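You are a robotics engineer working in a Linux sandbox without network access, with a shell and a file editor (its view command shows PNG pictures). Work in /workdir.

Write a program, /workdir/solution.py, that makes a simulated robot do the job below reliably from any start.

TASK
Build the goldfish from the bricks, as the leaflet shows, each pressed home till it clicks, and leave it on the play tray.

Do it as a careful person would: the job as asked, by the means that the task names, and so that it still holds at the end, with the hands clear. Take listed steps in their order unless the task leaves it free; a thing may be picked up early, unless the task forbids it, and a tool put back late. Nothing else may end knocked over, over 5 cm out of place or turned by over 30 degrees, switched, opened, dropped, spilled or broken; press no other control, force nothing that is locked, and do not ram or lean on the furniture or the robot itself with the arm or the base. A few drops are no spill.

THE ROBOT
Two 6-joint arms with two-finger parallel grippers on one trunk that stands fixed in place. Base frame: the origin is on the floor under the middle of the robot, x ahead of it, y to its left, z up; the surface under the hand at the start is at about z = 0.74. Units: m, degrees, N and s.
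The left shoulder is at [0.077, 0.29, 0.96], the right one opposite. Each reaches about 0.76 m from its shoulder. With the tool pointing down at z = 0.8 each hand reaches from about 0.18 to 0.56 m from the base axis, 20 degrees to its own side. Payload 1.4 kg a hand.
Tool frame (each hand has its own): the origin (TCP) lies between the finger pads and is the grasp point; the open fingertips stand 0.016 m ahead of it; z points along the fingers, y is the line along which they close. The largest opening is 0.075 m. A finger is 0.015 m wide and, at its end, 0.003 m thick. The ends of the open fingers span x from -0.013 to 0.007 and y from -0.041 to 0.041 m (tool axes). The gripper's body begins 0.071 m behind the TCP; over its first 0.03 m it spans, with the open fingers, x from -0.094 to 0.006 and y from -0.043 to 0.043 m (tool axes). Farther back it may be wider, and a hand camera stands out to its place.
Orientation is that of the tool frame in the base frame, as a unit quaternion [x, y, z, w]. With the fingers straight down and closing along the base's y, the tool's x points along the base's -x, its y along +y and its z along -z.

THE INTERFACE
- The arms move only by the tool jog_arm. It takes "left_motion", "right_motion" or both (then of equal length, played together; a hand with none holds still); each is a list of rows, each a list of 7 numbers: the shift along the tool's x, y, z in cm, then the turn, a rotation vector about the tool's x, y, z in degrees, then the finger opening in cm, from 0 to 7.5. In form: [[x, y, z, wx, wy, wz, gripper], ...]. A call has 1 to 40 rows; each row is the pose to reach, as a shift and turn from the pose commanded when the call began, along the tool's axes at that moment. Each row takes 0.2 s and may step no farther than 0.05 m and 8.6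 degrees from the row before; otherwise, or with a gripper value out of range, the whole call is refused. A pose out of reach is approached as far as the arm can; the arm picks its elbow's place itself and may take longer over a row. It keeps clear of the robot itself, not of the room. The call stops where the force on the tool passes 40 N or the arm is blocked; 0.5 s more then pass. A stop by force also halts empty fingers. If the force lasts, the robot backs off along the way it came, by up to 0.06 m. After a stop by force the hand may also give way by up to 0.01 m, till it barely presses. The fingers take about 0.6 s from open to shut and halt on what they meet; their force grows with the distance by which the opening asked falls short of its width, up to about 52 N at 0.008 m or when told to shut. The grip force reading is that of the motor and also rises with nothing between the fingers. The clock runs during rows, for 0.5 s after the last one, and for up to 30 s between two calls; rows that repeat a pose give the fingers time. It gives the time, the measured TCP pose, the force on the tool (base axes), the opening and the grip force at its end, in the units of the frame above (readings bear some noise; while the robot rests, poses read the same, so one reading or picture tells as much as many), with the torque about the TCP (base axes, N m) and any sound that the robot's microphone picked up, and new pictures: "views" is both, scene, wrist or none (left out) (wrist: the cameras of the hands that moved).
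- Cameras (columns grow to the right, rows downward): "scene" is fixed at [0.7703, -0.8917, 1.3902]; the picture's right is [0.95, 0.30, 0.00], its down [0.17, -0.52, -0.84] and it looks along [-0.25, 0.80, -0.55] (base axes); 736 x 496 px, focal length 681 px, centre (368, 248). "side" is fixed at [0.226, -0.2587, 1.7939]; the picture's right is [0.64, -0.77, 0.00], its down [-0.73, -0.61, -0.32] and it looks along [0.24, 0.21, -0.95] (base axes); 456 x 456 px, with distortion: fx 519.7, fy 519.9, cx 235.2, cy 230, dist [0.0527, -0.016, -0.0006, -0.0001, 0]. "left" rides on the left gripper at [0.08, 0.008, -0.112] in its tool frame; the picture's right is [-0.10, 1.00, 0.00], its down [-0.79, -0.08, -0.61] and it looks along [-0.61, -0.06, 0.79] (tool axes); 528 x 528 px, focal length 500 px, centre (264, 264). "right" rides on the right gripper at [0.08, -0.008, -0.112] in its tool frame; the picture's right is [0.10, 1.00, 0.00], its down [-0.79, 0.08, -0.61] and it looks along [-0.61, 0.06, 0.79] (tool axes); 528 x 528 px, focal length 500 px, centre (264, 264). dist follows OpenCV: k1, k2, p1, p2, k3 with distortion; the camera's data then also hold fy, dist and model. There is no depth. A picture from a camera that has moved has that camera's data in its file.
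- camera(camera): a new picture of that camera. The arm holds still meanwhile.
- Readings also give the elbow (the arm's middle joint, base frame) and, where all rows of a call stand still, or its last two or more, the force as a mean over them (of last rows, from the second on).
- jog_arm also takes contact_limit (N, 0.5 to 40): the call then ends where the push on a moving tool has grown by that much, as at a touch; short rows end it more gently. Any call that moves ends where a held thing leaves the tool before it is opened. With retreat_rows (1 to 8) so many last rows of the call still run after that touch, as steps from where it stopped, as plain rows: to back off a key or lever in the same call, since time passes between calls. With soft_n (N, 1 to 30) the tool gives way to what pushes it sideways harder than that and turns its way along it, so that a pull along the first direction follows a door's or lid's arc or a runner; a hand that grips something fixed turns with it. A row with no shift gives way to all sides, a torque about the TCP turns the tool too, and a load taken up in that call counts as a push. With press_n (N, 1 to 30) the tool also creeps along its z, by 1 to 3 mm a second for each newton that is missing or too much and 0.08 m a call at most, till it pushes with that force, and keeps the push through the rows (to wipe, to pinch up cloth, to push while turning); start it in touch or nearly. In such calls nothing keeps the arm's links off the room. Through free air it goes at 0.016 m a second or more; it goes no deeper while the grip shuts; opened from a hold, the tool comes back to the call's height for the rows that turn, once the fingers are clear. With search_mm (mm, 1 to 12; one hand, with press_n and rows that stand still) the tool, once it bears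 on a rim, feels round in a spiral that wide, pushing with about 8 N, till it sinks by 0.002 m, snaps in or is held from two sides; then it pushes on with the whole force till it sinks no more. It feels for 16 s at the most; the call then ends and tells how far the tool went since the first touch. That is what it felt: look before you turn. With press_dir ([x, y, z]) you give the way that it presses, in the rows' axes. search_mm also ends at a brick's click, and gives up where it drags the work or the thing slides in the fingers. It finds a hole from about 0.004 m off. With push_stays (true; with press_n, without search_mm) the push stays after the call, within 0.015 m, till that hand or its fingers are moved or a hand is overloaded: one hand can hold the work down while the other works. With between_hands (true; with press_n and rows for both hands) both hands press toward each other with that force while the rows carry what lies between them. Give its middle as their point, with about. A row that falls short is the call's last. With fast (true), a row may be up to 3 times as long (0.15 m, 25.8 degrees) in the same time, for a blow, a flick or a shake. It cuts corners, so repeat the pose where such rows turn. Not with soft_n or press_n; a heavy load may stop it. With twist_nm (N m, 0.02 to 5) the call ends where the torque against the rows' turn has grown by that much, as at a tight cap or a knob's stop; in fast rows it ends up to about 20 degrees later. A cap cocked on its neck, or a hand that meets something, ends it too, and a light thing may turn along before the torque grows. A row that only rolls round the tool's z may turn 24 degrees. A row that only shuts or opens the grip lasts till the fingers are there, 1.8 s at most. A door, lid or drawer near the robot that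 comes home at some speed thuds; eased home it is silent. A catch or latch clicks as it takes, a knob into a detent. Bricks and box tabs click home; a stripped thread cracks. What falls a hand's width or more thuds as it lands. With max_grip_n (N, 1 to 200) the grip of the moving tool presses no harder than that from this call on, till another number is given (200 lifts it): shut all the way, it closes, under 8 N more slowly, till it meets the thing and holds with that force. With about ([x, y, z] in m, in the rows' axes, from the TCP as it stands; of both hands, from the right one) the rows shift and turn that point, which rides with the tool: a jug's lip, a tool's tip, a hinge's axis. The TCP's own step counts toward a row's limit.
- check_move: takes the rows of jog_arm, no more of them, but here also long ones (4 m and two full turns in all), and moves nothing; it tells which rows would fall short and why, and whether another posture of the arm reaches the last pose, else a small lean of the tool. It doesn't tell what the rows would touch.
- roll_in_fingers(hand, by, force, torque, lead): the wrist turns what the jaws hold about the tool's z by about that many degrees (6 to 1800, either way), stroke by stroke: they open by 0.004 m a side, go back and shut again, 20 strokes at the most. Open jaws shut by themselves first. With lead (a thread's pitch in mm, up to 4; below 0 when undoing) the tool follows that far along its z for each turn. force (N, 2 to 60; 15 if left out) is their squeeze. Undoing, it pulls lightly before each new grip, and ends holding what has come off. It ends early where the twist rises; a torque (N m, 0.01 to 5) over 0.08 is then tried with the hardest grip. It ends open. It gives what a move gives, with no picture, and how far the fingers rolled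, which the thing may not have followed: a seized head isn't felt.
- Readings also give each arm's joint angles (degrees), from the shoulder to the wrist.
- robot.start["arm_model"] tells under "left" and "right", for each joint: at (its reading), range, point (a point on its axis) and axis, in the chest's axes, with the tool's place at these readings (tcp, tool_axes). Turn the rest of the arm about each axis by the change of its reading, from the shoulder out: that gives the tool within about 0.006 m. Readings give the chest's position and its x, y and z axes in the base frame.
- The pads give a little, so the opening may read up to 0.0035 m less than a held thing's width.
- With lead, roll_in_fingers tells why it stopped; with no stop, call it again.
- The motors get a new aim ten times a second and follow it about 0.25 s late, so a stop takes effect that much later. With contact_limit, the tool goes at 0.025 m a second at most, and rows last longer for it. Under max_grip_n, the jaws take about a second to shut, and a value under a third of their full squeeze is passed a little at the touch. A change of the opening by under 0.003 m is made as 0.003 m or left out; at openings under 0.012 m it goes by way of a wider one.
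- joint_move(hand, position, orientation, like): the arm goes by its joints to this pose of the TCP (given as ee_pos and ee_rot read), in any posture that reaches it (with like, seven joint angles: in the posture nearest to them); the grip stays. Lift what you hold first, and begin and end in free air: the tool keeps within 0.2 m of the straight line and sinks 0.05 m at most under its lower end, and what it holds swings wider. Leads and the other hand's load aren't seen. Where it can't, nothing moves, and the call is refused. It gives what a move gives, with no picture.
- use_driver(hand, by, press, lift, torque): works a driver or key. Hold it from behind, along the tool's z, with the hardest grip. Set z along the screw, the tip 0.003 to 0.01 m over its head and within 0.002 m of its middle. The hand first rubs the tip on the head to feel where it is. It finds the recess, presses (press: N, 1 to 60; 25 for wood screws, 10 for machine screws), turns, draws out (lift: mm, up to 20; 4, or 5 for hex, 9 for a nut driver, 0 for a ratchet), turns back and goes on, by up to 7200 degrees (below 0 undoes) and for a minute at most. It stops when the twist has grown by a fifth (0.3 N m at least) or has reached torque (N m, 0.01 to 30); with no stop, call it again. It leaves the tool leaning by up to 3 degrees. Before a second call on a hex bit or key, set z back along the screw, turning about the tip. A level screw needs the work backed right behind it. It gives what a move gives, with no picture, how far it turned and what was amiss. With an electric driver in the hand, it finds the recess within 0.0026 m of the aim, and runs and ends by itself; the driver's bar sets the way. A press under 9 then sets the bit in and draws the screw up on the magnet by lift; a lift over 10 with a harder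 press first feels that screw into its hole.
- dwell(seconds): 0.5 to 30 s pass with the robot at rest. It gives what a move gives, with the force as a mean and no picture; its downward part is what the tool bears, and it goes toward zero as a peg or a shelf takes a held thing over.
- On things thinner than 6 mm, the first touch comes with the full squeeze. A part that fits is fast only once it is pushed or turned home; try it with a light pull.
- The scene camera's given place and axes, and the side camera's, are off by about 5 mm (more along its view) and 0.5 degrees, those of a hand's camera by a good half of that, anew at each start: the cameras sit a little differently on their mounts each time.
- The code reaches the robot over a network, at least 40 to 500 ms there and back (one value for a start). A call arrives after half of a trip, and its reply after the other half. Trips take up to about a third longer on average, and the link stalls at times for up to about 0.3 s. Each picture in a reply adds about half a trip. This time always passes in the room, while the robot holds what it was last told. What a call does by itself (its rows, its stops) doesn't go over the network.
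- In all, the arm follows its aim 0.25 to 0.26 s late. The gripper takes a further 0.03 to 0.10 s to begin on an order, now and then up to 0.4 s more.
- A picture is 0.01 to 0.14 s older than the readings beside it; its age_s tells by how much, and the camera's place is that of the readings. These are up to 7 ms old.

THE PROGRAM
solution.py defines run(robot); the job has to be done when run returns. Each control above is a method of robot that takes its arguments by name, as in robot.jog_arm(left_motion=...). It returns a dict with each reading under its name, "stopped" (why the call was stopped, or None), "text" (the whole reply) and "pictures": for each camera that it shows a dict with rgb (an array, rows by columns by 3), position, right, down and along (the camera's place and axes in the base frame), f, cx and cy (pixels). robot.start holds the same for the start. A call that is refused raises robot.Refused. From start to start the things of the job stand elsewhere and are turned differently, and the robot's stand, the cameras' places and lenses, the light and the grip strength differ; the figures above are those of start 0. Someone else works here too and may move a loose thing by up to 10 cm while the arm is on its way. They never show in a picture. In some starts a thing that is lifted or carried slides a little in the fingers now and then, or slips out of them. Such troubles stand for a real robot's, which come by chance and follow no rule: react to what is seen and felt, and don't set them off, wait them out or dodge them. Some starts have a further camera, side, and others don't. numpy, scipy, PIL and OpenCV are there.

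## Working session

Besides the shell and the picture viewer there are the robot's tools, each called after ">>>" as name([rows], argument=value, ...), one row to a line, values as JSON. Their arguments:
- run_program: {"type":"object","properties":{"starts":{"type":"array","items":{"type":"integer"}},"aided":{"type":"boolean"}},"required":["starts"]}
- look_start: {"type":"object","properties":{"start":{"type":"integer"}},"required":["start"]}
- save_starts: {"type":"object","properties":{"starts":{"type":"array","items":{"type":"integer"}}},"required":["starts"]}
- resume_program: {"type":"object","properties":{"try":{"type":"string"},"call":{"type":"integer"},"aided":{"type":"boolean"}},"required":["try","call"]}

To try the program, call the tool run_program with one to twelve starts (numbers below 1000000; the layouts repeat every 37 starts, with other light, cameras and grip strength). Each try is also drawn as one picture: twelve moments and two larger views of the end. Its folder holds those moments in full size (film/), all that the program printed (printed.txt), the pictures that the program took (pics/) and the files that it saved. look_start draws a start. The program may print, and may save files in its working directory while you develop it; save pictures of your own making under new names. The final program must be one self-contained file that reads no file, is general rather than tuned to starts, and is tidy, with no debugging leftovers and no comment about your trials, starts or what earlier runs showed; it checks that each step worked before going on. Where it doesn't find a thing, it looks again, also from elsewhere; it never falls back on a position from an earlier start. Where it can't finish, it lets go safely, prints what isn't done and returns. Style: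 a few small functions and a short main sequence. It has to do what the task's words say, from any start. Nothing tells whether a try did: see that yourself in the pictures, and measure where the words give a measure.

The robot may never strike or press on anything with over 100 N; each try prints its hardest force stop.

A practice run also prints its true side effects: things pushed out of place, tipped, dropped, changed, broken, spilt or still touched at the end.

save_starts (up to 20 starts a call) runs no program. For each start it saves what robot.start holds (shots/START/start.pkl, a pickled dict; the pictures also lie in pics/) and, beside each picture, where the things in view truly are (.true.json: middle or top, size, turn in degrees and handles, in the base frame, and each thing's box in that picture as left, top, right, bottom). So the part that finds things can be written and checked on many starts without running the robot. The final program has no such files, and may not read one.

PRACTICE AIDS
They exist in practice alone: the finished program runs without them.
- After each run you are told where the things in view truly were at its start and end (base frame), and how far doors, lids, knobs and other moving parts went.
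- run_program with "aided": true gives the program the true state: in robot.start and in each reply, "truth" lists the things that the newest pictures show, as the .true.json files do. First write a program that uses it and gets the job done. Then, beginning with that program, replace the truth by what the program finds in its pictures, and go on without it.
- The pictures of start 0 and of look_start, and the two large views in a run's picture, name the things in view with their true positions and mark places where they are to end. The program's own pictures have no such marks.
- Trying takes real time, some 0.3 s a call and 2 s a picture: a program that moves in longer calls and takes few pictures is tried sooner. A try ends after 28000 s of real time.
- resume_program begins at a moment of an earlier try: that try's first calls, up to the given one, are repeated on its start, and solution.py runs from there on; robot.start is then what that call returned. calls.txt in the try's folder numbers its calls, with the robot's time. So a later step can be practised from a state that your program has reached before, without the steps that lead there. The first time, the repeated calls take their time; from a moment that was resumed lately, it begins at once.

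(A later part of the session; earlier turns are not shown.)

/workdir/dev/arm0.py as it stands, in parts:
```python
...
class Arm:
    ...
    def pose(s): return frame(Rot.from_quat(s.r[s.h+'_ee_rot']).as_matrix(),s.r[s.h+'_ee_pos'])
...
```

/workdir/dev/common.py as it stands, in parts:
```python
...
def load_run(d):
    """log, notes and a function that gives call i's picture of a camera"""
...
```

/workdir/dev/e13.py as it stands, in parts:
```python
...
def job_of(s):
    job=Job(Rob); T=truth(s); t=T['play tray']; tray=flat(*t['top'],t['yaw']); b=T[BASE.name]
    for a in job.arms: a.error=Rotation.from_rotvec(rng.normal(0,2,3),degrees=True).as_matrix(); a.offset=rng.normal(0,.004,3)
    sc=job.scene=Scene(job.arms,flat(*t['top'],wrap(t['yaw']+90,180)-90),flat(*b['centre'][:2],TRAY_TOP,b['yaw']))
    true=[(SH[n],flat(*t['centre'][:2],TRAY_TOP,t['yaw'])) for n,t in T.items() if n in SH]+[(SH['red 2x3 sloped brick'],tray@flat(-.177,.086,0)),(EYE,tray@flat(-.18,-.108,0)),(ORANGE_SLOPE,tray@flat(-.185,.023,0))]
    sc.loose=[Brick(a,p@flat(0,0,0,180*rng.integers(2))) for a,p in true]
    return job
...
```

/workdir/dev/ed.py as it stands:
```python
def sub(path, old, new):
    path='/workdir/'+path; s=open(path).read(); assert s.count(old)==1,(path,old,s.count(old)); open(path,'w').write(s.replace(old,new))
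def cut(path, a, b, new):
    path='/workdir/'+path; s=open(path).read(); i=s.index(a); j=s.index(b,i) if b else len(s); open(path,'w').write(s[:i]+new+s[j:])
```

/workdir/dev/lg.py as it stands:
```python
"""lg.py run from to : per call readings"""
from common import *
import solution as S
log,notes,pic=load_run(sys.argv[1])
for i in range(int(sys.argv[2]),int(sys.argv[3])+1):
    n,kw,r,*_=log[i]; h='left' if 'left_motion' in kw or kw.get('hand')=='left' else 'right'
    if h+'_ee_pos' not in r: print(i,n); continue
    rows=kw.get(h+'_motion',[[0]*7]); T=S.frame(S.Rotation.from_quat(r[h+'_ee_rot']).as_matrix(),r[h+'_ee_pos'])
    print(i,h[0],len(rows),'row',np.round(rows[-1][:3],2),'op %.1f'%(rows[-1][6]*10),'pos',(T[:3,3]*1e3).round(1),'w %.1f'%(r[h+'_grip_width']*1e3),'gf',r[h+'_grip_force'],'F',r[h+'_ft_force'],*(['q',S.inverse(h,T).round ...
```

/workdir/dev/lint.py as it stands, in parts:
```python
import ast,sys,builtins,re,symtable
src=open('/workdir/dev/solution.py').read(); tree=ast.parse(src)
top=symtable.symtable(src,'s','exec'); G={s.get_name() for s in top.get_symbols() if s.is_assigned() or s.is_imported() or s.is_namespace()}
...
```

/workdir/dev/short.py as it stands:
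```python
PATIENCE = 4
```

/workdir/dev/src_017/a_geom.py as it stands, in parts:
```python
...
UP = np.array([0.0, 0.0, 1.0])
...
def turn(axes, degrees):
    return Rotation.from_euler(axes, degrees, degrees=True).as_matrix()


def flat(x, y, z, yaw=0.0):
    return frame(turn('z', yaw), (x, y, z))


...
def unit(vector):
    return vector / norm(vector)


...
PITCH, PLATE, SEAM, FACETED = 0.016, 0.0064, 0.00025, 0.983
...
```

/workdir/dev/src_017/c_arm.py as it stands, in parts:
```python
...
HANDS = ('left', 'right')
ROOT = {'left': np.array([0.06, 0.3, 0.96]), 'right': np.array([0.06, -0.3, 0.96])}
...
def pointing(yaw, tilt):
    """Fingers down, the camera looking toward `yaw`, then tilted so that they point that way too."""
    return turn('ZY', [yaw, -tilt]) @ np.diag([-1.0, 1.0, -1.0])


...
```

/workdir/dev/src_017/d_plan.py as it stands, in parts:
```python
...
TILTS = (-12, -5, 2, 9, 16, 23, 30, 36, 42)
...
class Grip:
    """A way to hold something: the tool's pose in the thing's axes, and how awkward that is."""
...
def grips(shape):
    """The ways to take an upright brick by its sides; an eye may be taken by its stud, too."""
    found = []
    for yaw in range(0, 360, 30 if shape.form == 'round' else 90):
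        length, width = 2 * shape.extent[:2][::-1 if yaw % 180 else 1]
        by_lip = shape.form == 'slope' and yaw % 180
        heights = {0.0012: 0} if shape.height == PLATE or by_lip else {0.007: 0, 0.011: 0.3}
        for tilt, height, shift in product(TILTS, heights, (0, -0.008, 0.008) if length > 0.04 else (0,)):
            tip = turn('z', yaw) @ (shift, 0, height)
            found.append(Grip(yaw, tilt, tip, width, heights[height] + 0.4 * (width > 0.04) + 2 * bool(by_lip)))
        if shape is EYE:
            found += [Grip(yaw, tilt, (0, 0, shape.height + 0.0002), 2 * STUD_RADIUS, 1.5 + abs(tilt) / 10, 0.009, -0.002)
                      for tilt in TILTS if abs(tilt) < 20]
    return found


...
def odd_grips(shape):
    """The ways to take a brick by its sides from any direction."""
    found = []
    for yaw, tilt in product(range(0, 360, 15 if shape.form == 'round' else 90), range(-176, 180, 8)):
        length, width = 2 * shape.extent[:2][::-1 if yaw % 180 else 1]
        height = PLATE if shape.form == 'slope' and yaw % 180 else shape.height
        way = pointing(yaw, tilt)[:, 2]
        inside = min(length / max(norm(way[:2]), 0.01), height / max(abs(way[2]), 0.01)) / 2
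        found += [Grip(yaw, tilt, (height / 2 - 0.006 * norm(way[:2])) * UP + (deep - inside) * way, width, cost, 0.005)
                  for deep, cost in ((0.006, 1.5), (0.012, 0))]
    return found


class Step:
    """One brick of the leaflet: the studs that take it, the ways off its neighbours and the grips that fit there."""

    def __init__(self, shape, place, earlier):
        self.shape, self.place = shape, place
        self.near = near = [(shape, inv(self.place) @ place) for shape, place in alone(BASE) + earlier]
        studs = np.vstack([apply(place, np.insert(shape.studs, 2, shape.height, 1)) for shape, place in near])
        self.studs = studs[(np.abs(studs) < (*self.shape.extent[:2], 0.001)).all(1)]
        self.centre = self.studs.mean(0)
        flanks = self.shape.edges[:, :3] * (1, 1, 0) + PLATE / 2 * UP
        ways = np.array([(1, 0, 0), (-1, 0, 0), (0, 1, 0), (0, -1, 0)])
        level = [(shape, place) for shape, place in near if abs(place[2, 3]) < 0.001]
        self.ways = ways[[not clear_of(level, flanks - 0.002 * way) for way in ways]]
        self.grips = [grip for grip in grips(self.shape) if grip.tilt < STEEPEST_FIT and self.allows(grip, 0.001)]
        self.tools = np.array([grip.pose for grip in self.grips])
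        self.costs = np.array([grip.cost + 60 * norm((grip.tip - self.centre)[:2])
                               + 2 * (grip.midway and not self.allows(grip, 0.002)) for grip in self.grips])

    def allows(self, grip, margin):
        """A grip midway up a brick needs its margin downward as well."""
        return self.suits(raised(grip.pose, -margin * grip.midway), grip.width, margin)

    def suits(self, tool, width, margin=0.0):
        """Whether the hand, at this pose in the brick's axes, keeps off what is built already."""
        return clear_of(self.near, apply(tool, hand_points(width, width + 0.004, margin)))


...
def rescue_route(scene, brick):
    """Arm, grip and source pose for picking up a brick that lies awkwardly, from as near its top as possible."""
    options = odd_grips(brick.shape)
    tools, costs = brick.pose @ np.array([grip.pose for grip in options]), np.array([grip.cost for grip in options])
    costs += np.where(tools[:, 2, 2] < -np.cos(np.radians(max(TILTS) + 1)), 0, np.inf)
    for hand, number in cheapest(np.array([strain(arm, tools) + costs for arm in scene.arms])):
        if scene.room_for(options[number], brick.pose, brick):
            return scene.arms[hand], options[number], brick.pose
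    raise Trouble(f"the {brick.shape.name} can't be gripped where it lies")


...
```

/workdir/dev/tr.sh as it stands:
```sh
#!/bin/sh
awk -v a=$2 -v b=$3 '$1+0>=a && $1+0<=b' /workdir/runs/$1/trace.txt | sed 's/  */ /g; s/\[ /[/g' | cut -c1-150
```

```bash
cd /workdir && cat > /tmp/p.py <<'EOF'
import sys; sys.path.insert(0,'/workdir/dev')
from ed import *
cut('src/d_plan.py', '''    """The ways to take a brick by its sides from any direction."""''', "class Step:", '''    """The ways to take a brick by its sides from any direction, at need only by one end."""
    found = []
    for yaw, tilt in product(range(0, 360, 15 if shape.form == 'round' else 90), range(-172, 180, 8)):
        length, width = 2 * shape.extent[:2][::-1 if yaw % 180 else 1]
        height = PLATE if shape.form == 'slope' and yaw % 180 else shape.height
        way = pointing(yaw, tilt)[:, 2]
        level, middle = unit(way * (1, 1, 0)), (height / 2 - 0.006 * norm(way[:2])) * UP
        for shift in (0, length / 2 - 0.005)[:1 if shape.form == 'round' else 2]:
            inside = min(length / norm(way[:2]), height / abs(way[2])) / 2
            tips = [(middle - shift * level, 3)] if shift else [(middle + (deep - inside) * way, cost)
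                                                                for deep, cost in ((0.006, 1.5), (0.012, 0))]
            found += [Grip(yaw, tilt, tip, width, cost, 0.005) for tip, cost in tips]
    return found


''')
cut('src/d_plan.py', "        level, middle = unit(way", "    return found", '''        inside = min(length / norm(way[:2]), height / abs(way[2])) / 2
        tips = [((0.012 - inside) * way, 0), ((0.006 - inside) * way, 1.5)] \\
            + [((0.005 - length / 2) * unit(way * (1, 1, 0)), 3)] * (shape.form != 'round')
        found += [Grip(yaw, tilt, tip + (height / 2 - 0.006 * norm(way[:2])) * UP, width, cost, 0.005)
                  for tip, cost in tips]
''')
sub('src/d_plan.py', "max(TILTS) + 1)", "max(TILTS) + 3)")
EOF
python /tmp/p.py && ./build.sh dev/tap.py dev/trace.py dev/short.py && cd dev && cat > e37.py <<'EOF'
from e13 import *
for s in range(37):
    job=job_of(s); sc=job.scene; out=[]
    for b in list(sc.loose):
        if min(norm((b.pose[:3,3]-ROOT[h])[:2]) for h in HANDS)<.58: continue
        res=[]
        for pitch in (-6,0,6):
            for a in job.arms: a.error=turn('y',pitch); a.offset=np.zeros(3)
            p0=b.pose; m=-99
            for dx in range(-10,45,5):
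                b.pose=flat(dx/1000,0,0)@p0; t0=sc.tray; sc.tray=flat(max(dx-10,0)/1000,0,0)@t0
                try: rescue_route(sc,b); m=dx
                except Trouble: pass
                sc.tray=t0
            b.pose=p0; res.append(m)
        if min(res)<25: out.append(f'{b.shape.name} {res}')
    if out: print(s,out,flush=True)
EOF
timeout 550 python e37.py
```

```text
0 ['orange 2x3 plate [20, 40, 40]']
5 ['white 1x2 brick [15, 20, 40]', 'black 1x1 round brick [15, 40, 40]']
10 ['white 1x2 brick [15, 35, 40]', 'black 1x1 round brick [20, 40, 40]']
11 ['white 1x2 brick [15, 25, 40]', 'black 1x1 round brick [10, 40, 40]']
13 ['light blue 2x3 brick [5, 30, 40]']
20 ['orange 2x3 plate [0, 25, 40]', 'orange 2x4 plate [15, 35, 40]', 'red 2x3 sloped brick [10, 35, 35]']
22 ['white 1x2 brick [15, 20, 40]', 'black 1x1 round brick [20, 40, 40]', 'black 1x1 round brick [20, 40, 40]']
35 ['light blue 2x3 brick [15, 40, 40]']
36 ['light blue 2x3 brick [0, 30, 40]']
```

```bash
cd /workdir/dev && ./tr.sh 017_start415 316 322; python lg.py 017_start415 318 322 -q; python - <<'EOF'
from common import *
R=load_run('017_start415'); print([l for l in R[0][320][2]['text'].split('\n') if not l.startswith(('left_','right_','chest'))])
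EOF
./tr.sh 017_start431 384 422 | grep -v "line_up\|come_ne\|attempt\|level" | cut -c1-110;  ./tr.sh 017_start408 27 45 | cut -c1-110
```

```text
316 TROUBLE in take the black 1x1 round brick wasn't gripped squarely
316 RECOVER
319 find_model [420.6 81.2 744.6 -81.5 0.1] 0.64
319 level left [-1.96 -1.08 1.08] [-0.13 -0.92 -1.84] [420.7 81.4 744. -81.5 0. ]
320 left hand out of reach, approached as far as the arm can: row 8 (row 8: the arm would meet the robot's body; short by 0.02 m and 1.0 degrees)
320 TROUBLE in travel the left arm didn't get where it was sent
318 l 5 row [-0.31 -0.06 -3.95] op 28.6 pos [325.9 304.6 802. ] w 28.6 gf 0.1 F [0.0, 0.1, -2.3] q [  6.3  19.4 125.4  36.7   3.5 -52.4] P
319 l 13 row [ 23.71  -9.56 -10.8 ] op 75.0 pos [287.8  47.5 894.6] w 75.0 gf 0.0 F [-0.3, -0.4, -1.1] q [-55.9  11.2 112.7  44.4  29.2 -63. ] P
320 l 12 row [ 2.2  26.18  0.1 ] op 75.0 pos [257.3 253.5 916.5] w 75.0 gf 0.1 F [-0.2, -1.1, 0.5] q [-17.7 -29.6 141.9  42.8  10.2 -18.5] P
321 l 1 row [0 0 0] op 0.0 pos [257.4 253.5 916.6] w 75.0 gf 0.0 F [0.7, -0.2, 0.3] q [-17.8 -29.6 141.9  42.8  10.4 -18.6] 
322 l 13 row [ 1.36 22.7  -5.25] op 75.0 pos [207.9 477.4 960.8] w 75.0 gf 0.1 F [-1.5, -1.4, -2.1] q [ 48.8   1.6 107.5  71.8   1.9  -0.2] 
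['clock: 750.6', "left hand out of reach, approached as far as the arm can: row 8 (row 8: the arm would meet the robot's body; short by 0.02 m and 1.0 degrees)", "left joints allow a turn about the tool's z of: [0.0, -110.0]"]
384 load [0.1 -0.08 0.13 0.03 -0.45 -0.12] 0.63
387 see red 2x3 sloped brick [0.62 3.48 0.86 0.47 -0.82 0.52] 0.65
387 take red 2x3 sloped brick right yaw 0 tilt 9 tip [0. 0. 7.94] at [444.9 13.2 744. -47.2 0. ]
389 see red 2x3 sloped brick [-1.11 -3.57 -0.86 -0.83 -0.05 -0.32] 0.58
390 see red 2x3 sloped brick [0.98 0.18 -0.52 0.04 0.01 -0.17] 0.6
391 see red 2x3 sloped brick [1.51 -0.18 -0.04 -0.03 0.03 -0.15] 0.6
392 see red 2x3 sloped brick [-0.38 0.14 0.16 -0.47 0.05 0. ] 0.6
393 see red 2x3 sloped brick [-0.86 -0.77 -0.35 0.44 -0.1 0.3 ] 0.61
394 see red 2x3 sloped brick [0.82 -0.22 0.16 -0.1 0.14 -0.2 ] 0.61
395 see red 2x3 sloped brick [0.73 -3.33 0.02 0.23 -0.1 0.47] 0.6
395 TROUBLE in straddle the fingers didn't get round the brick
395 RECOVER
398 find_model [465.1 -123.2 754.1 -71.9 1.4] 0.2
399 find_model [477.7 -122.8 752.4 -77. 0.6] 0.47
400 find_model [472.6 -124.1 745. -76.9 0.4] 0.57
401 noted right 2 of 2 []
401 plate [473.9 -124. 744. -76.9 0. ]
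401 STEP 16 red 2x3 sloped brick
401 take red 2x3 sloped brick right yaw -180 tilt 2 tip [0. 0. 7.21] at [446.8 6.8 744. -47.1 0. ]
402 see red 2x3 sloped brick [-6.19 -1.8 -1.76 0.31 -0.83 -0.01] 0.63
403 see red 2x3 sloped brick [-1.99 0.17 0.06 0.49 -0.55 -0.05] 0.59
403 straddled [2.93 0.01 -0.94 -0.7 -1.08 -0.14]
405 load [0.48 -0.25 0.14 -0.24 0.14 0.17] 0.55
405 held [-2.53 0.02 -0.86 0.39 -1.08 0.01] 0.55 0.0307
407 finish [-0.1 -1.52 16.28 16.03 0.67 0.8 ] d -0.39 m 0.55 0.61 F 0.0
410 draw_in [-1.18 0.18 4.83 4.8 -0.39 0.08] d -0.39 m 0.53 0.61 F 6.2
411 draw_in [0.1 -0.16 3.3 3.23 -0.3 0.28] d 0.1 m 0.53 0.6 F 2.0
412 press_h [0.06 -0.22 0.16 0.13 -0.28 0.1 ] d 0.1 m 0.54 0.61 F 22.1
413 press_h [0.09 -0.2 0.12 0.09 -0.22 0.1 ] d 0.1 m 0.55 0.6 F 25.5
419 straddled [-1.49 0.1 -4.38 -0.45 0. 0.12]
421 heard: click
28 load [-0.45 -2.62 0.38 -0.09 -0.16 0.12] 0.66
28 held [1.45 -0.16 2.35 -0.66 1.24 -0.3 ] 0.66 0.0304
32 TROUBLE in find_seat the seat isn't to be made out
32 RECOVER
34 find_model [535.3 110.1 754.6 87.4 2.5] 0.71
34 level left [-0.08 -1.66 -2.3 ] [1.12 0.51 -0.15] [529.4 110.9 744. 87.4 0. ]
34 put_down [495.3 -20.2 744. 120. 0. ]
35 load [0.25 0.02 0.28 0.09 0.27 0.04] 0.7
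38 see green 2x2 round brick [-0.78 1.34 0.17 1.58 -0.82 -0.11] 0.63
38 plate [529.4 110.9 744. 87.4 0. ]
38 STEP 1 green 2x2 round brick
38 take green 2x2 round brick left yaw -90 tilt 23 tip [0. 0. 9.34] at [493. -23. 744. 29.8 0. ]
39 see green 2x2 round brick [0.84 1.27 -1.77 0.87 1.83 -0.07] 0.65
40 see green 2x2 round brick [0.63 -0.61 -0.6 0.17 -0. -0.05] 0.66
41 see green 2x2 round brick [-0.09 -0.14 0.16 -0.18 0.08 0.13] 0.66
41 straddled [-0.49 -1.28 0.21 -1.52 -0.65 0.84]
43 load [-1.04 -0.02 0.38 0.25 -0.13 -0.01] 0.7
43 held [-0.45 0.84 0.03 0.83 1.72 0.24] 0.7 0.0304
44 level left [0.34 -2.16 -2.31] [1.12 0.51 1.88] [527.6 109.1 744. 87.9 0. ]
44 finish [-2.74 2.94 15.26 15.09 -0.78 0.97] d -0.4 m 0.68 0.72 F -0.8
45 come_ne [-2.91 0.33 11.23 11.18 0.01 0.23] d -0.4 m 0.66 0.72 F 1.7
45 attempt aim 0.0 away [0. 0. 0.] side -1 q [-29. 56. 67. 38. 12. -27.]
```

```bash
cd /workdir && wc -l src/* && cat build.sh && cat src/a_geom.py src/c_arm.py
```

```text
  203 src/a_geom.py
  195 src/b2_find.py
  174 src/b_vision.py
  221 src/c_arm.py
  238 src/d_plan.py
   64 src/e_scene.py
  181 src/f_job.py
  163 src/g_handle.py
  187 src/h_seat.py
  100 src/z_main.py
 1726 total
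#!/bin/sh
# usage: build.sh [extra dev files]   -> solution.py ; dev/solution.py is the plain build for offline tests
cd /workdir; cat src/a_geom.py src/b_vision.py src/b2_find.py src/c_arm.py $(ls src/[d-z]*.py 2>/dev/null) > dev/solution.py; cat dev/solution.py "$@" > solution.py
"""Builds the brick goldfish on the blue base plate with two soft arms and their hand cameras."""
from contextlib import suppress
from functools import cache
from itertools import permutations, product

import cv2
import numpy as np
from numpy.linalg import inv, norm
from scipy.spatial.transform import Rotation

# ---------------------------------------------------------------- frames

UP = np.array([0.0, 0.0, 1.0])


def frame(rot=np.eye(3), pos=(0, 0, 0)):
    pose = np.eye(4)
    pose[:3, :3], pose[:3, 3] = rot, pos
    return pose


def turn(axes, degrees):
    return Rotation.from_euler(axes, degrees, degrees=True).as_matrix()


def flat(x, y, z, yaw=0.0):
    return frame(turn('z', yaw), (x, y, z))


def twist(step):
    return frame(Rotation.from_rotvec(step[3:]).as_matrix(), step[:3])


def untwist(pose):
    return np.r_[pose[:3, 3], Rotation.from_matrix(pose[:3, :3]).as_rotvec()]


def apply(pose, points):
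    return points @ pose[:3, :3].T + pose[:3, 3]


def raised(pose, height):
    return flat(0, 0, height) @ pose


def yaw_of(pose):
    return np.degrees(np.arctan2(pose[1, 0], pose[0, 0]))


def lean_of(pose):
    return np.degrees(np.arccos(np.clip(pose[2, 2], -1, 1)))


def unit(vector):
    return vector / norm(vector)


def wrap(angle, period=360.0):
    return (angle + period / 2) % period - period / 2


def segment(a, b, step=0.002):
    """Points on a straight edge, each with the edge's direction."""
    a, b = np.array(a, float), np.array(b, float)
    count = max(int(norm(b - a) / step), 1)
    along = (np.arange(count)[:, None] + 0.5) / count
    return np.hstack([a + along * (b - a), np.tile((b - a) / norm(b - a), (count, 1))])


def circle(x, y, z, radius, count):
    a = (np.arange(count) + 0.5) * 2 * np.pi / count
    return np.stack([x + radius * np.cos(a), y + radius * np.sin(a), z + 0 * a,
                     -np.sin(a), np.cos(a), 0 * a], 1)


# ---------------------------------------------------------------- bricks

PITCH, PLATE, SEAM, FACETED = 0.016, 0.0064, 0.00025, 0.983
STUD_HEIGHT, STUD_RADIUS, STUD_BORE = 0.004, 0.00468, 0.00288
TRAY_TOP, TRAY_HALF = 0.744, np.array([0.317, 0.137])


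class Shape:
    """A kind of brick. Origin: the middle of its underside; a slope runs down toward +x."""

    def __init__(self, colour, length, width, plates, form='box'):
        self.colour, self.length, self.width, self.form = colour, length, width, form
        self.name = f"{colour} {width}x{length} " + {'box': '', 'round': 'round ', 'slope': 'sloped '}[form] \
            + ('plate' if plates == 1 else 'brick')
        a, b, h = length * PITCH / 2 - SEAM, width * PITCH / 2 - SEAM, plates * PLATE
        a, b = (FACETED * a, FACETED * b) if form == 'round' else (a, b)
        self.height, self.extent = h, np.array([a, b, (h + STUD_HEIGHT) / 2])
        self.middle = self.extent * UP
        self.period = 360 if form == 'slope' else 180 if length > width else 90 if length > 1 else 30
        self.studs = np.array([((i - (length - 1) / 2) * PITCH, (j - (width - 1) / 2) * PITCH)
                               for i in range(1 if form == 'slope' else length) for j in range(width)])
        self.cylinders = np.array([(x, y, STUD_RADIUS, h, h + STUD_HEIGHT) for x, y in self.studs]
                                  + [(0, 0, a, 0, h)] * (form == 'round'))
        edges, planes = [], []
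        if form == 'round':
            edges += [circle(0, 0, z, a, 24 * length) for z in (0, h)]
            self.corners = np.vstack(edges)[::3, :3]
        else:
            front = [(a, PLATE), (PITCH - SEAM - a, h)] if form == 'slope' else [(a, h)]
            profile = [(-a, 0), (a, 0), *front, (-a, h)]
            planes += [(0, 1, 0, b), (0, -1, 0, b)]
            for (x0, z0), (x1, z1) in zip(profile, profile[1:] + profile[:1]):
                edges += [segment((x0, y, z0), (x1, y, z1)) for y in (-b, b)]
                edges.append(segment((x0, -b, z0), (x0, b, z0)))
                normal = np.array([z1 - z0, 0, x0 - x1]) / np.hypot(z1 - z0, x0 - x1)
                planes.append((*normal, normal @ (x0, 0, z0)))
            self.corners = np.array([(x, y, z) for x, z in profile for y in (-b, b)])
        for x, y in self.studs:
            edges += [circle(x, y, h + STUD_HEIGHT, STUD_RADIUS, 16), circle(x, y, h, STUD_RADIUS, 16),
                      circle(x, y, h + STUD_HEIGHT, STUD_BORE, 16)]
        self.edges, self.planes = np.vstack(edges), np.array(planes)

    def outline(self, eye):
        """The fixed edges, and the flanks of the round parts as they show from `eye`."""
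        x, y, radius, low, high = self.cylinders.T
        bearing = np.arctan2(eye[1] - y, eye[0] - x)
        spread = np.arccos(np.minimum(radius / np.hypot(eye[0] - x, eye[1] - y), 1))
        edges = [self.edges]
        for a in (bearing - spread, bearing + spread):
            for share in (np.arange(8) + 0.5) / 8:
                keep = (high - low > 0.005) | (int(share * 8) % 4 == 2)
                edges.append(np.stack([x + radius * np.cos(a), y + radius * np.sin(a),
                                       low + share * (high - low), 0 * a, 0 * a, 1 + 0 * a], 1)[keep])
        return np.vstack(edges)

    def hides(self, points, eye, grow):
        """Which of the points this brick, grown by `grow`, covers as seen from `eye`."""
        ray, (x, y, radius, low, high) = eye - points + 1e-9, self.cylinders.T
        dx, dy = points[:, :1] - x, points[:, 1:2] - y
        a, b = ray[:, :1] ** 2 + ray[:, 1:2] ** 2, dx * ray[:, :1] + dy * ray[:, 1:2]
        root = np.sqrt(np.maximum(b * b - a * (dx * dx + dy * dy - (radius + grow) ** 2), 0))
        below, above = (low - grow - points[:, 2:]) / ray[:, 2:], (high + grow - points[:, 2:]) / ray[:, 2:]
        enter = np.maximum((-b - root) / a, np.minimum(below, above)).clip(0)
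        leave = np.minimum((-b + root) / a, np.maximum(below, above)).clip(None, 1)
        hidden = (enter < leave).any(1)
        if len(self.planes):
            rate = ray @ self.planes[:, :3].T
            cross = (self.planes[:, 3] + grow - points @ self.planes[:, :3].T) / rate
            hidden |= np.where(rate < 0, cross, 0).max(1).clip(0) < np.where(rate > 0, cross, 1).min(1).clip(None, 1)
        return hidden

    def touches(self, points, grow):
        """Whether any of the points lies in this brick, grown by `grow`."""
        points = points[(np.abs(points - self.middle) < self.extent + grow).all(1)]
        if not len(points):
            return False
        x, y, radius, low, high = self.cylinders.T
        inside = (np.hypot(points[:, :1] - x, points[:, 1:2] - y) < radius + grow) \
            & (points[:, 2:] > low - grow) & (points[:, 2:] < high + grow)
        return inside.any() or (len(self.planes) > 0
                                and (points @ self.planes[:, :3].T < self.planes[:, 3] + grow).all(1).any())


def squared(pose):
    """The pose without its lean, if that is slight."""
    return flat(*pose[:3, 3], yaw_of(pose)) if lean_of(pose) < 5 else pose


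def on_table(pose):
    return flat(*pose[:2, 3], TRAY_TOP, yaw_of(pose))


def spins(shape, pose):
    """All poses in which the brick looks the same."""
    return np.array([pose @ flat(0, 0, 0, yaw) for yaw in range(0, 360, shape.period)])


BASE = Shape('blue', 10, 6, 1)
ORANGE_SLOPE = Shape('orange', 2, 2, 3, 'slope')
EYE = Shape('black', 1, 1, 3, 'round')


def seat(column, level, yaw=0.0, row=3.0):
    """A place on the base plate: the brick's middle in studs from the corner, its underside in plates."""
    return flat((column - 5) * PITCH, (row - 3) * PITCH, (level + 1) * PLATE, yaw)


LEAFLET = [
    (Shape('green', 2, 2, 3, 'round'), seat(2, 0)),
    (Shape('light blue', 3, 2, 3), seat(5.5, 0)),
    (Shape('green', 2, 2, 1, 'round'), seat(2, 3)),
    (Shape('white', 4, 2, 1), seat(5, 3)),
    (Shape('orange', 4, 2, 3), seat(3, 4)),
    (Shape('orange', 3, 2, 3), seat(6.5, 4)),
    (Shape('yellow', 4, 2, 1), seat(5, 7, 90)),
    (Shape('orange', 4, 2, 1), seat(2, 7)),
    (Shape('orange', 3, 2, 1), seat(7.5, 7)),
    (ORANGE_SLOPE, seat(3, 8, 180)),
    (Shape('orange', 2, 2, 3), seat(5, 8)),
    (Shape('red', 2, 2, 3, 'slope'), seat(1, 8)),
    (Shape('white', 2, 1, 3), seat(6.5, 8, 90)),
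    (EYE, seat(7.5, 8, row=2.5)),
    (EYE, seat(7.5, 8, row=3.5)),
    (Shape('red', 3, 2, 3, 'slope'), seat(4.5, 11, 180)),
    (ORANGE_SLOPE, seat(7, 11)),
]




# ---------------------------------------------------------------- the arms

HANDS = ('left', 'right')
ROOT = {'left': np.array([0.06, 0.3, 0.96]), 'right': np.array([0.06, -0.3, 0.96])}
UPPER_ARM, FOREARM, WRIST, HAND = 0.264, 0.2522, 0.0741, 0.1662
FINGER_SET, SHOULDER_SET, ELBOW_SET, FINGERTIP = 0.044, 0.02, np.radians(13.76), 0.016
# Joints, in degrees: bearing, shoulder, elbow, wrist pitch, wrist side, roll.
LOWEST, HIGHEST = np.array([-140, -60, 20, -87, -87, -117]), np.array([140, 117, 170, 87, 87, 117])
RESERVE = np.array([10, 10, 17, 6, 15, 12])
STIFFNESS = np.array([80, 75, 75, 10, 10, 10])
LAG = np.array([0.28, 0.65, 0.5, 0.45, 0.6, 0.35])
RUN_UP = np.array([0, 2.2, 0, 2.0, 2.4, 2.0])
WIDEST = 0.075


class Trouble(Exception):
    """A step didn't work out."""


class Stopped(Trouble):
    """The robot ended a move by itself."""


def forward(hand, joints):
    bearing, shoulder, elbow, pitch, side, roll = np.radians(joints)
    out = np.array([np.cos(bearing), np.sin(bearing), 0])

    def link(angle):
        return np.sin(angle) * out + np.cos(angle) * UP

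    total = shoulder + elbow + pitch
    z = np.cos(side) * link(total) + np.sin(side) * np.array([-out[1], out[0], 0])
    x = np.cos(roll) * link(total + np.pi / 2) + np.sin(roll) * np.cross(z, link(total + np.pi / 2))
    wrist = ROOT[hand] + SHOULDER_SET * out + UPPER_ARM * link(shoulder) \
        + FOREARM * link(shoulder + elbow - ELBOW_SET) + WRIST * link(total)
    return frame(np.stack([x, np.cross(z, x), z], 1), wrist + HAND * z + FINGER_SET * x)


def inverse(hand, poses):
    """Joints for one or many tool poses; beyond reach, those of the stretched arm."""
    x, z = poses[..., :3, 0], poses[..., :3, 2]
    wrist = poses[..., :3, 3] - FINGER_SET * x - HAND * z - ROOT[hand]
    bearing = np.arctan2(wrist[..., 1], wrist[..., 0])
    c, s = np.cos(bearing), np.sin(bearing)
    (x_out, x_side, x_up), (z_out, z_side, z_up), (out, _, up) = (
        (v[..., 0] * c + v[..., 1] * s, v[..., 1] * c - v[..., 0] * s, v[..., 2]) for v in (x, z, wrist))
    total, side = np.arctan2(z_out, z_up) % (2 * np.pi), np.arcsin(np.clip(z_side, -1, 1))
    out, up = out - SHOULDER_SET - WRIST * np.sin(total), up - WRIST * np.cos(total)
    length = np.clip(np.hypot(out, up), 0.05, UPPER_ARM + FOREARM - 0.0012)
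    elbow = np.arccos((length ** 2 - UPPER_ARM ** 2 - FOREARM ** 2) / (2 * UPPER_ARM * FOREARM)) + ELBOW_SET
    shoulder = np.arctan2(out, up) - np.arccos((UPPER_ARM ** 2 + length ** 2 - FOREARM ** 2) / (2 * UPPER_ARM * length))
    roll = np.arctan2(x_side / np.cos(side), x_out * np.cos(total) - x_up * np.sin(total))
    return np.degrees(np.stack([bearing, shoulder, elbow, total - shoulder - elbow, side, roll], -1))


def leeway(hand, poses):
    """How far the joints keep from their limits, as a share of what they should keep in reserve."""
    joints = inverse(hand, poses)
    return (np.minimum(joints - LOWEST, HIGHEST - joints) / RESERVE).min(-1)


def jacobian(hand, joints, point):
    """How a point that rides with the tool shifts, and how the tool turns, for each radian of each joint."""
    here, columns = inv(forward(hand, joints)), []
    for step in np.eye(6) * 0.01:
        change = forward(hand, joints + step) @ here
        columns.append(np.r_[apply(change, point) - point, untwist(change)[3:]] / np.radians(0.01))
    return np.array(columns).T


def pointing(yaw, tilt):
    """Fingers down, the camera looking toward `yaw`, then tilted so that they point that way too."""
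    return turn('ZY', [yaw, -tilt]) @ np.diag([-1.0, 1.0, -1.0])


def between(hand, start, end, stride):
    """Even steps in the joints, none of which shifts the tool by much more than `stride`."""
    step = untwist(inv(forward(hand, start)) @ forward(hand, end))
    count = int(max(norm(step[:3]), norm(step[3:]) / 3, np.abs(end - start).max() / 200) / stride) + 1
    return [start + (end - start) * k / count for k in range(1, count + 1)]


class Arm:
    """One arm. Its poses are the readings, put right by what its camera has shown against the base plate."""

    def __init__(self, robot, hand):
        self.robot, self.hand, self.reply = robot, hand, robot.start
        self.error, self.offset, self.mount = np.eye(3), np.zeros(3), np.eye(4)
        self.command, self.adrift, self.lags = self.joints(), False, np.array([LAG, LAG])
        self.opening, self.load, self.clicks = WIDEST, None, 0

    def value(self, name):
        return self.reply[f'{self.hand}_{name}']

    def width(self):
        return self.value('grip_width')

    def reading(self):
        return frame(Rotation.from_quat(self.value('ee_rot')).as_matrix(), self.value('ee_pos'))

    def joints(self):
        return inverse(self.hand, self.reading())

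    def swing(self, poses):
        x, y = poses[..., :2, 3].reshape(-1, 2).mean(0) - ROOT[self.hand][:2]
        return np.array([(x, -y, 0), (y, x, 0), (0, 0, np.hypot(x, y))]) / np.hypot(x, y)

    def tool(self, joints=None):
        pose = frame(pos=self.offset) @ (self.reading() if joints is None else forward(self.hand, joints))
        return frame(self.swing(pose) @ self.error @ self.swing(pose).T @ pose[:3, :3], pose[:3, 3])

    def as_read(self, poses):
        """What the readings would be with the tool at one or many poses."""
        read, swing = poses.copy(), self.swing(poses)
        read[..., :3, :3] = swing @ self.error.T @ swing.T @ poses[..., :3, :3]
        read[..., :3, 3] -= self.offset
        return read

    def joints_for(self, pose):
        return inverse(self.hand, self.as_read(pose)).clip(LOWEST, HIGHEST)

    def level(self, pose, yaw=None):
        """Learns from the base plate, which lies flat on the tray but was seen at `pose`; returns where it is then."""
        seen, swing = inv(self.tool()) @ pose, self.swing(self.tool())
        fix = turn('z', yaw_of(pose) if yaw is None else yaw) @ pose[:3, :3].T
        self.error = swing.T @ fix @ swing @ self.error
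        self.offset[2] += TRAY_TOP - (self.tool() @ seen)[2, 3]
        return self.tool() @ seen

    def carried(self):
        return [(self.load.shape, self.tool() @ self.load.pose)] if self.load else []

    def view(self):
        picture = (self.reply.get('pictures') or {}).get(self.hand) \
            or self.robot.camera(camera=self.hand)['pictures'][self.hand]
        view = View(picture, self.tool() @ self.mount)
        view.cover_hand(self.mount, self.width())
        return view

    def reset(self):
        """In free air: makes the commanded pose, from which all rows count, a known one."""
        self.command, self.adrift = self.joints().clip(LOWEST + 1, HIGHEST - 1), False
        pose = forward(self.hand, self.command)
        self.reply = self.robot.joint_move(hand=self.hand, position=pose[:3, 3].tolist(),
                                           orientation=Rotation.from_matrix(pose[:3, :3]).as_quat().tolist())

    def play(self, path, opening=None, look=False):
        """Commands the joint positions one after another, in as many rows and calls as they need."""
        self.opening = self.opening if opening is None else float(np.clip(opening, 0, WIDEST))
        path = np.clip([self.command, *path], LOWEST, HIGHEST)
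        path = [joints for start, end in zip(path, path[1:]) for joints in between(self.hand, start, end, 0.04)]
        while path:
            batch, path, back = path[:40], path[40:], inv(forward(self.hand, self.command))
            steps = [untwist(back @ forward(self.hand, joints)) for joints in batch]
            rows = [np.r_[step[:3] * 100, np.degrees(step[3:]), self.opening * 100].tolist() for step in steps]
            options = {'views': 'wrist'} if look and not path else {}
            self.reply = self.robot.jog_arm(**{f'{self.hand}_motion': rows}, **options)
            self.command = batch[-1]
            heard = ' '.join(line for line in self.reply['text'].splitlines() if line.startswith('heard'))
            self.clicks += heard.count('click') - heard.count('pop')
            if self.reply['stopped']:
                self.command, self.adrift = self.joints(), True
                raise Stopped(f"the {self.hand} arm was stopped: {self.reply['stopped']}")

    def glide(self, path, opening=None, look=False, stride=0.032):
        """Moves through the joint positions, leading each joint by as much as its friction holds it back."""
        at, lead, rows, commands = self.joints(), np.zeros(6), [], []
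        for start, end in zip([at, *path], path):
            steps = [start, *between(self.hand, start, end, stride)]
            rows += [*steps[1:-1], 0.35 * steps[-2] + 0.65 * end, end]
        for joints in rows + rows[-1:]:
            moving = np.abs(joints - at) > 0.15
            lead, at = np.where(moving, LAG * np.sign(joints - at), lead), np.where(moving, joints, at)
            commands.append(joints + lead)
        self.play(commands, opening, look)

    def move(self, *poses, opening=None, look=False):
        self.glide([self.joints_for(pose) for pose in poses], opening, look, stride=0.014)

    def grip(self, opening, look=False):
        self.play([self.joints()] * 4, opening, look)

    def axes(self):
        """As rows: outward in the plane of the arm, across that plane, and up."""
        return turn('z', self.joints()[0]).T

    def rates(self, point):
        """How a point shifts (m) and the tool turns (degrees) in these axes, for each degree of each joint."""
        shift, spin = np.split(jacobian(self.hand, self.joints(), point - self.offset), 2)
        return np.vstack([np.radians(self.axes() @ shift), self.axes() @ spin])

    def nudge(self, turns, sides):
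        """Turns joints by less than they stick: each backs off to the given side and comes in with a run-up."""
        sides, goal, which = sides * (turns != 0), self.joints() + turns, (np.int8(sides > 0), range(6))
        self.play([goal + sides * (share * RUN_UP - self.lags[which]) for share in (1, 0.7, 0.3, 0, 0)], look=True)
        short = np.clip(sides * (self.joints() - goal), -0.3, 0.3)
        self.lags[which] = np.clip(self.lags[which] + 0.3 * short, 0.4 * LAG, 1.6 * LAG)

    def bear(self, point, shift, force):
        """Shifts a point within the plane of the arm and then pushes there; both are given as (outward, up)."""
        rates, turns = self.rates(point), np.zeros(6)
        turns[1:4] = np.linalg.solve(rates[[0, 2, 4], 1:4], [*shift, 0])
        there = self.joints() + turns
        push = np.degrees(np.degrees(force @ rates[[0, 2]]) / STIFFNESS)
        if shift[1]:
            there += LAG * np.clip(turns / 0.3, -1, 1)
            path = [*np.linspace(self.command, there, 4)[1:], there + push / 2]
        else:
            path = np.linspace(self.command, there + push, 5)[1:-1]
        self.play([*path, there + push, there + push], look=True)

    def press(self, pose, point, force):
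        """Holds the tool to a pose while it pushes straight down at a point."""
        goal = self.joints_for(pose) - np.degrees(np.degrees(force * self.rates(point)[2]) / STIFFNESS)
        with suppress(Stopped):
            self.play([*np.linspace(self.command, goal, 5)[1:], goal], look=True)

    def relax(self):
        self.play(np.linspace(self.command, self.joints(), 3)[1:])
```

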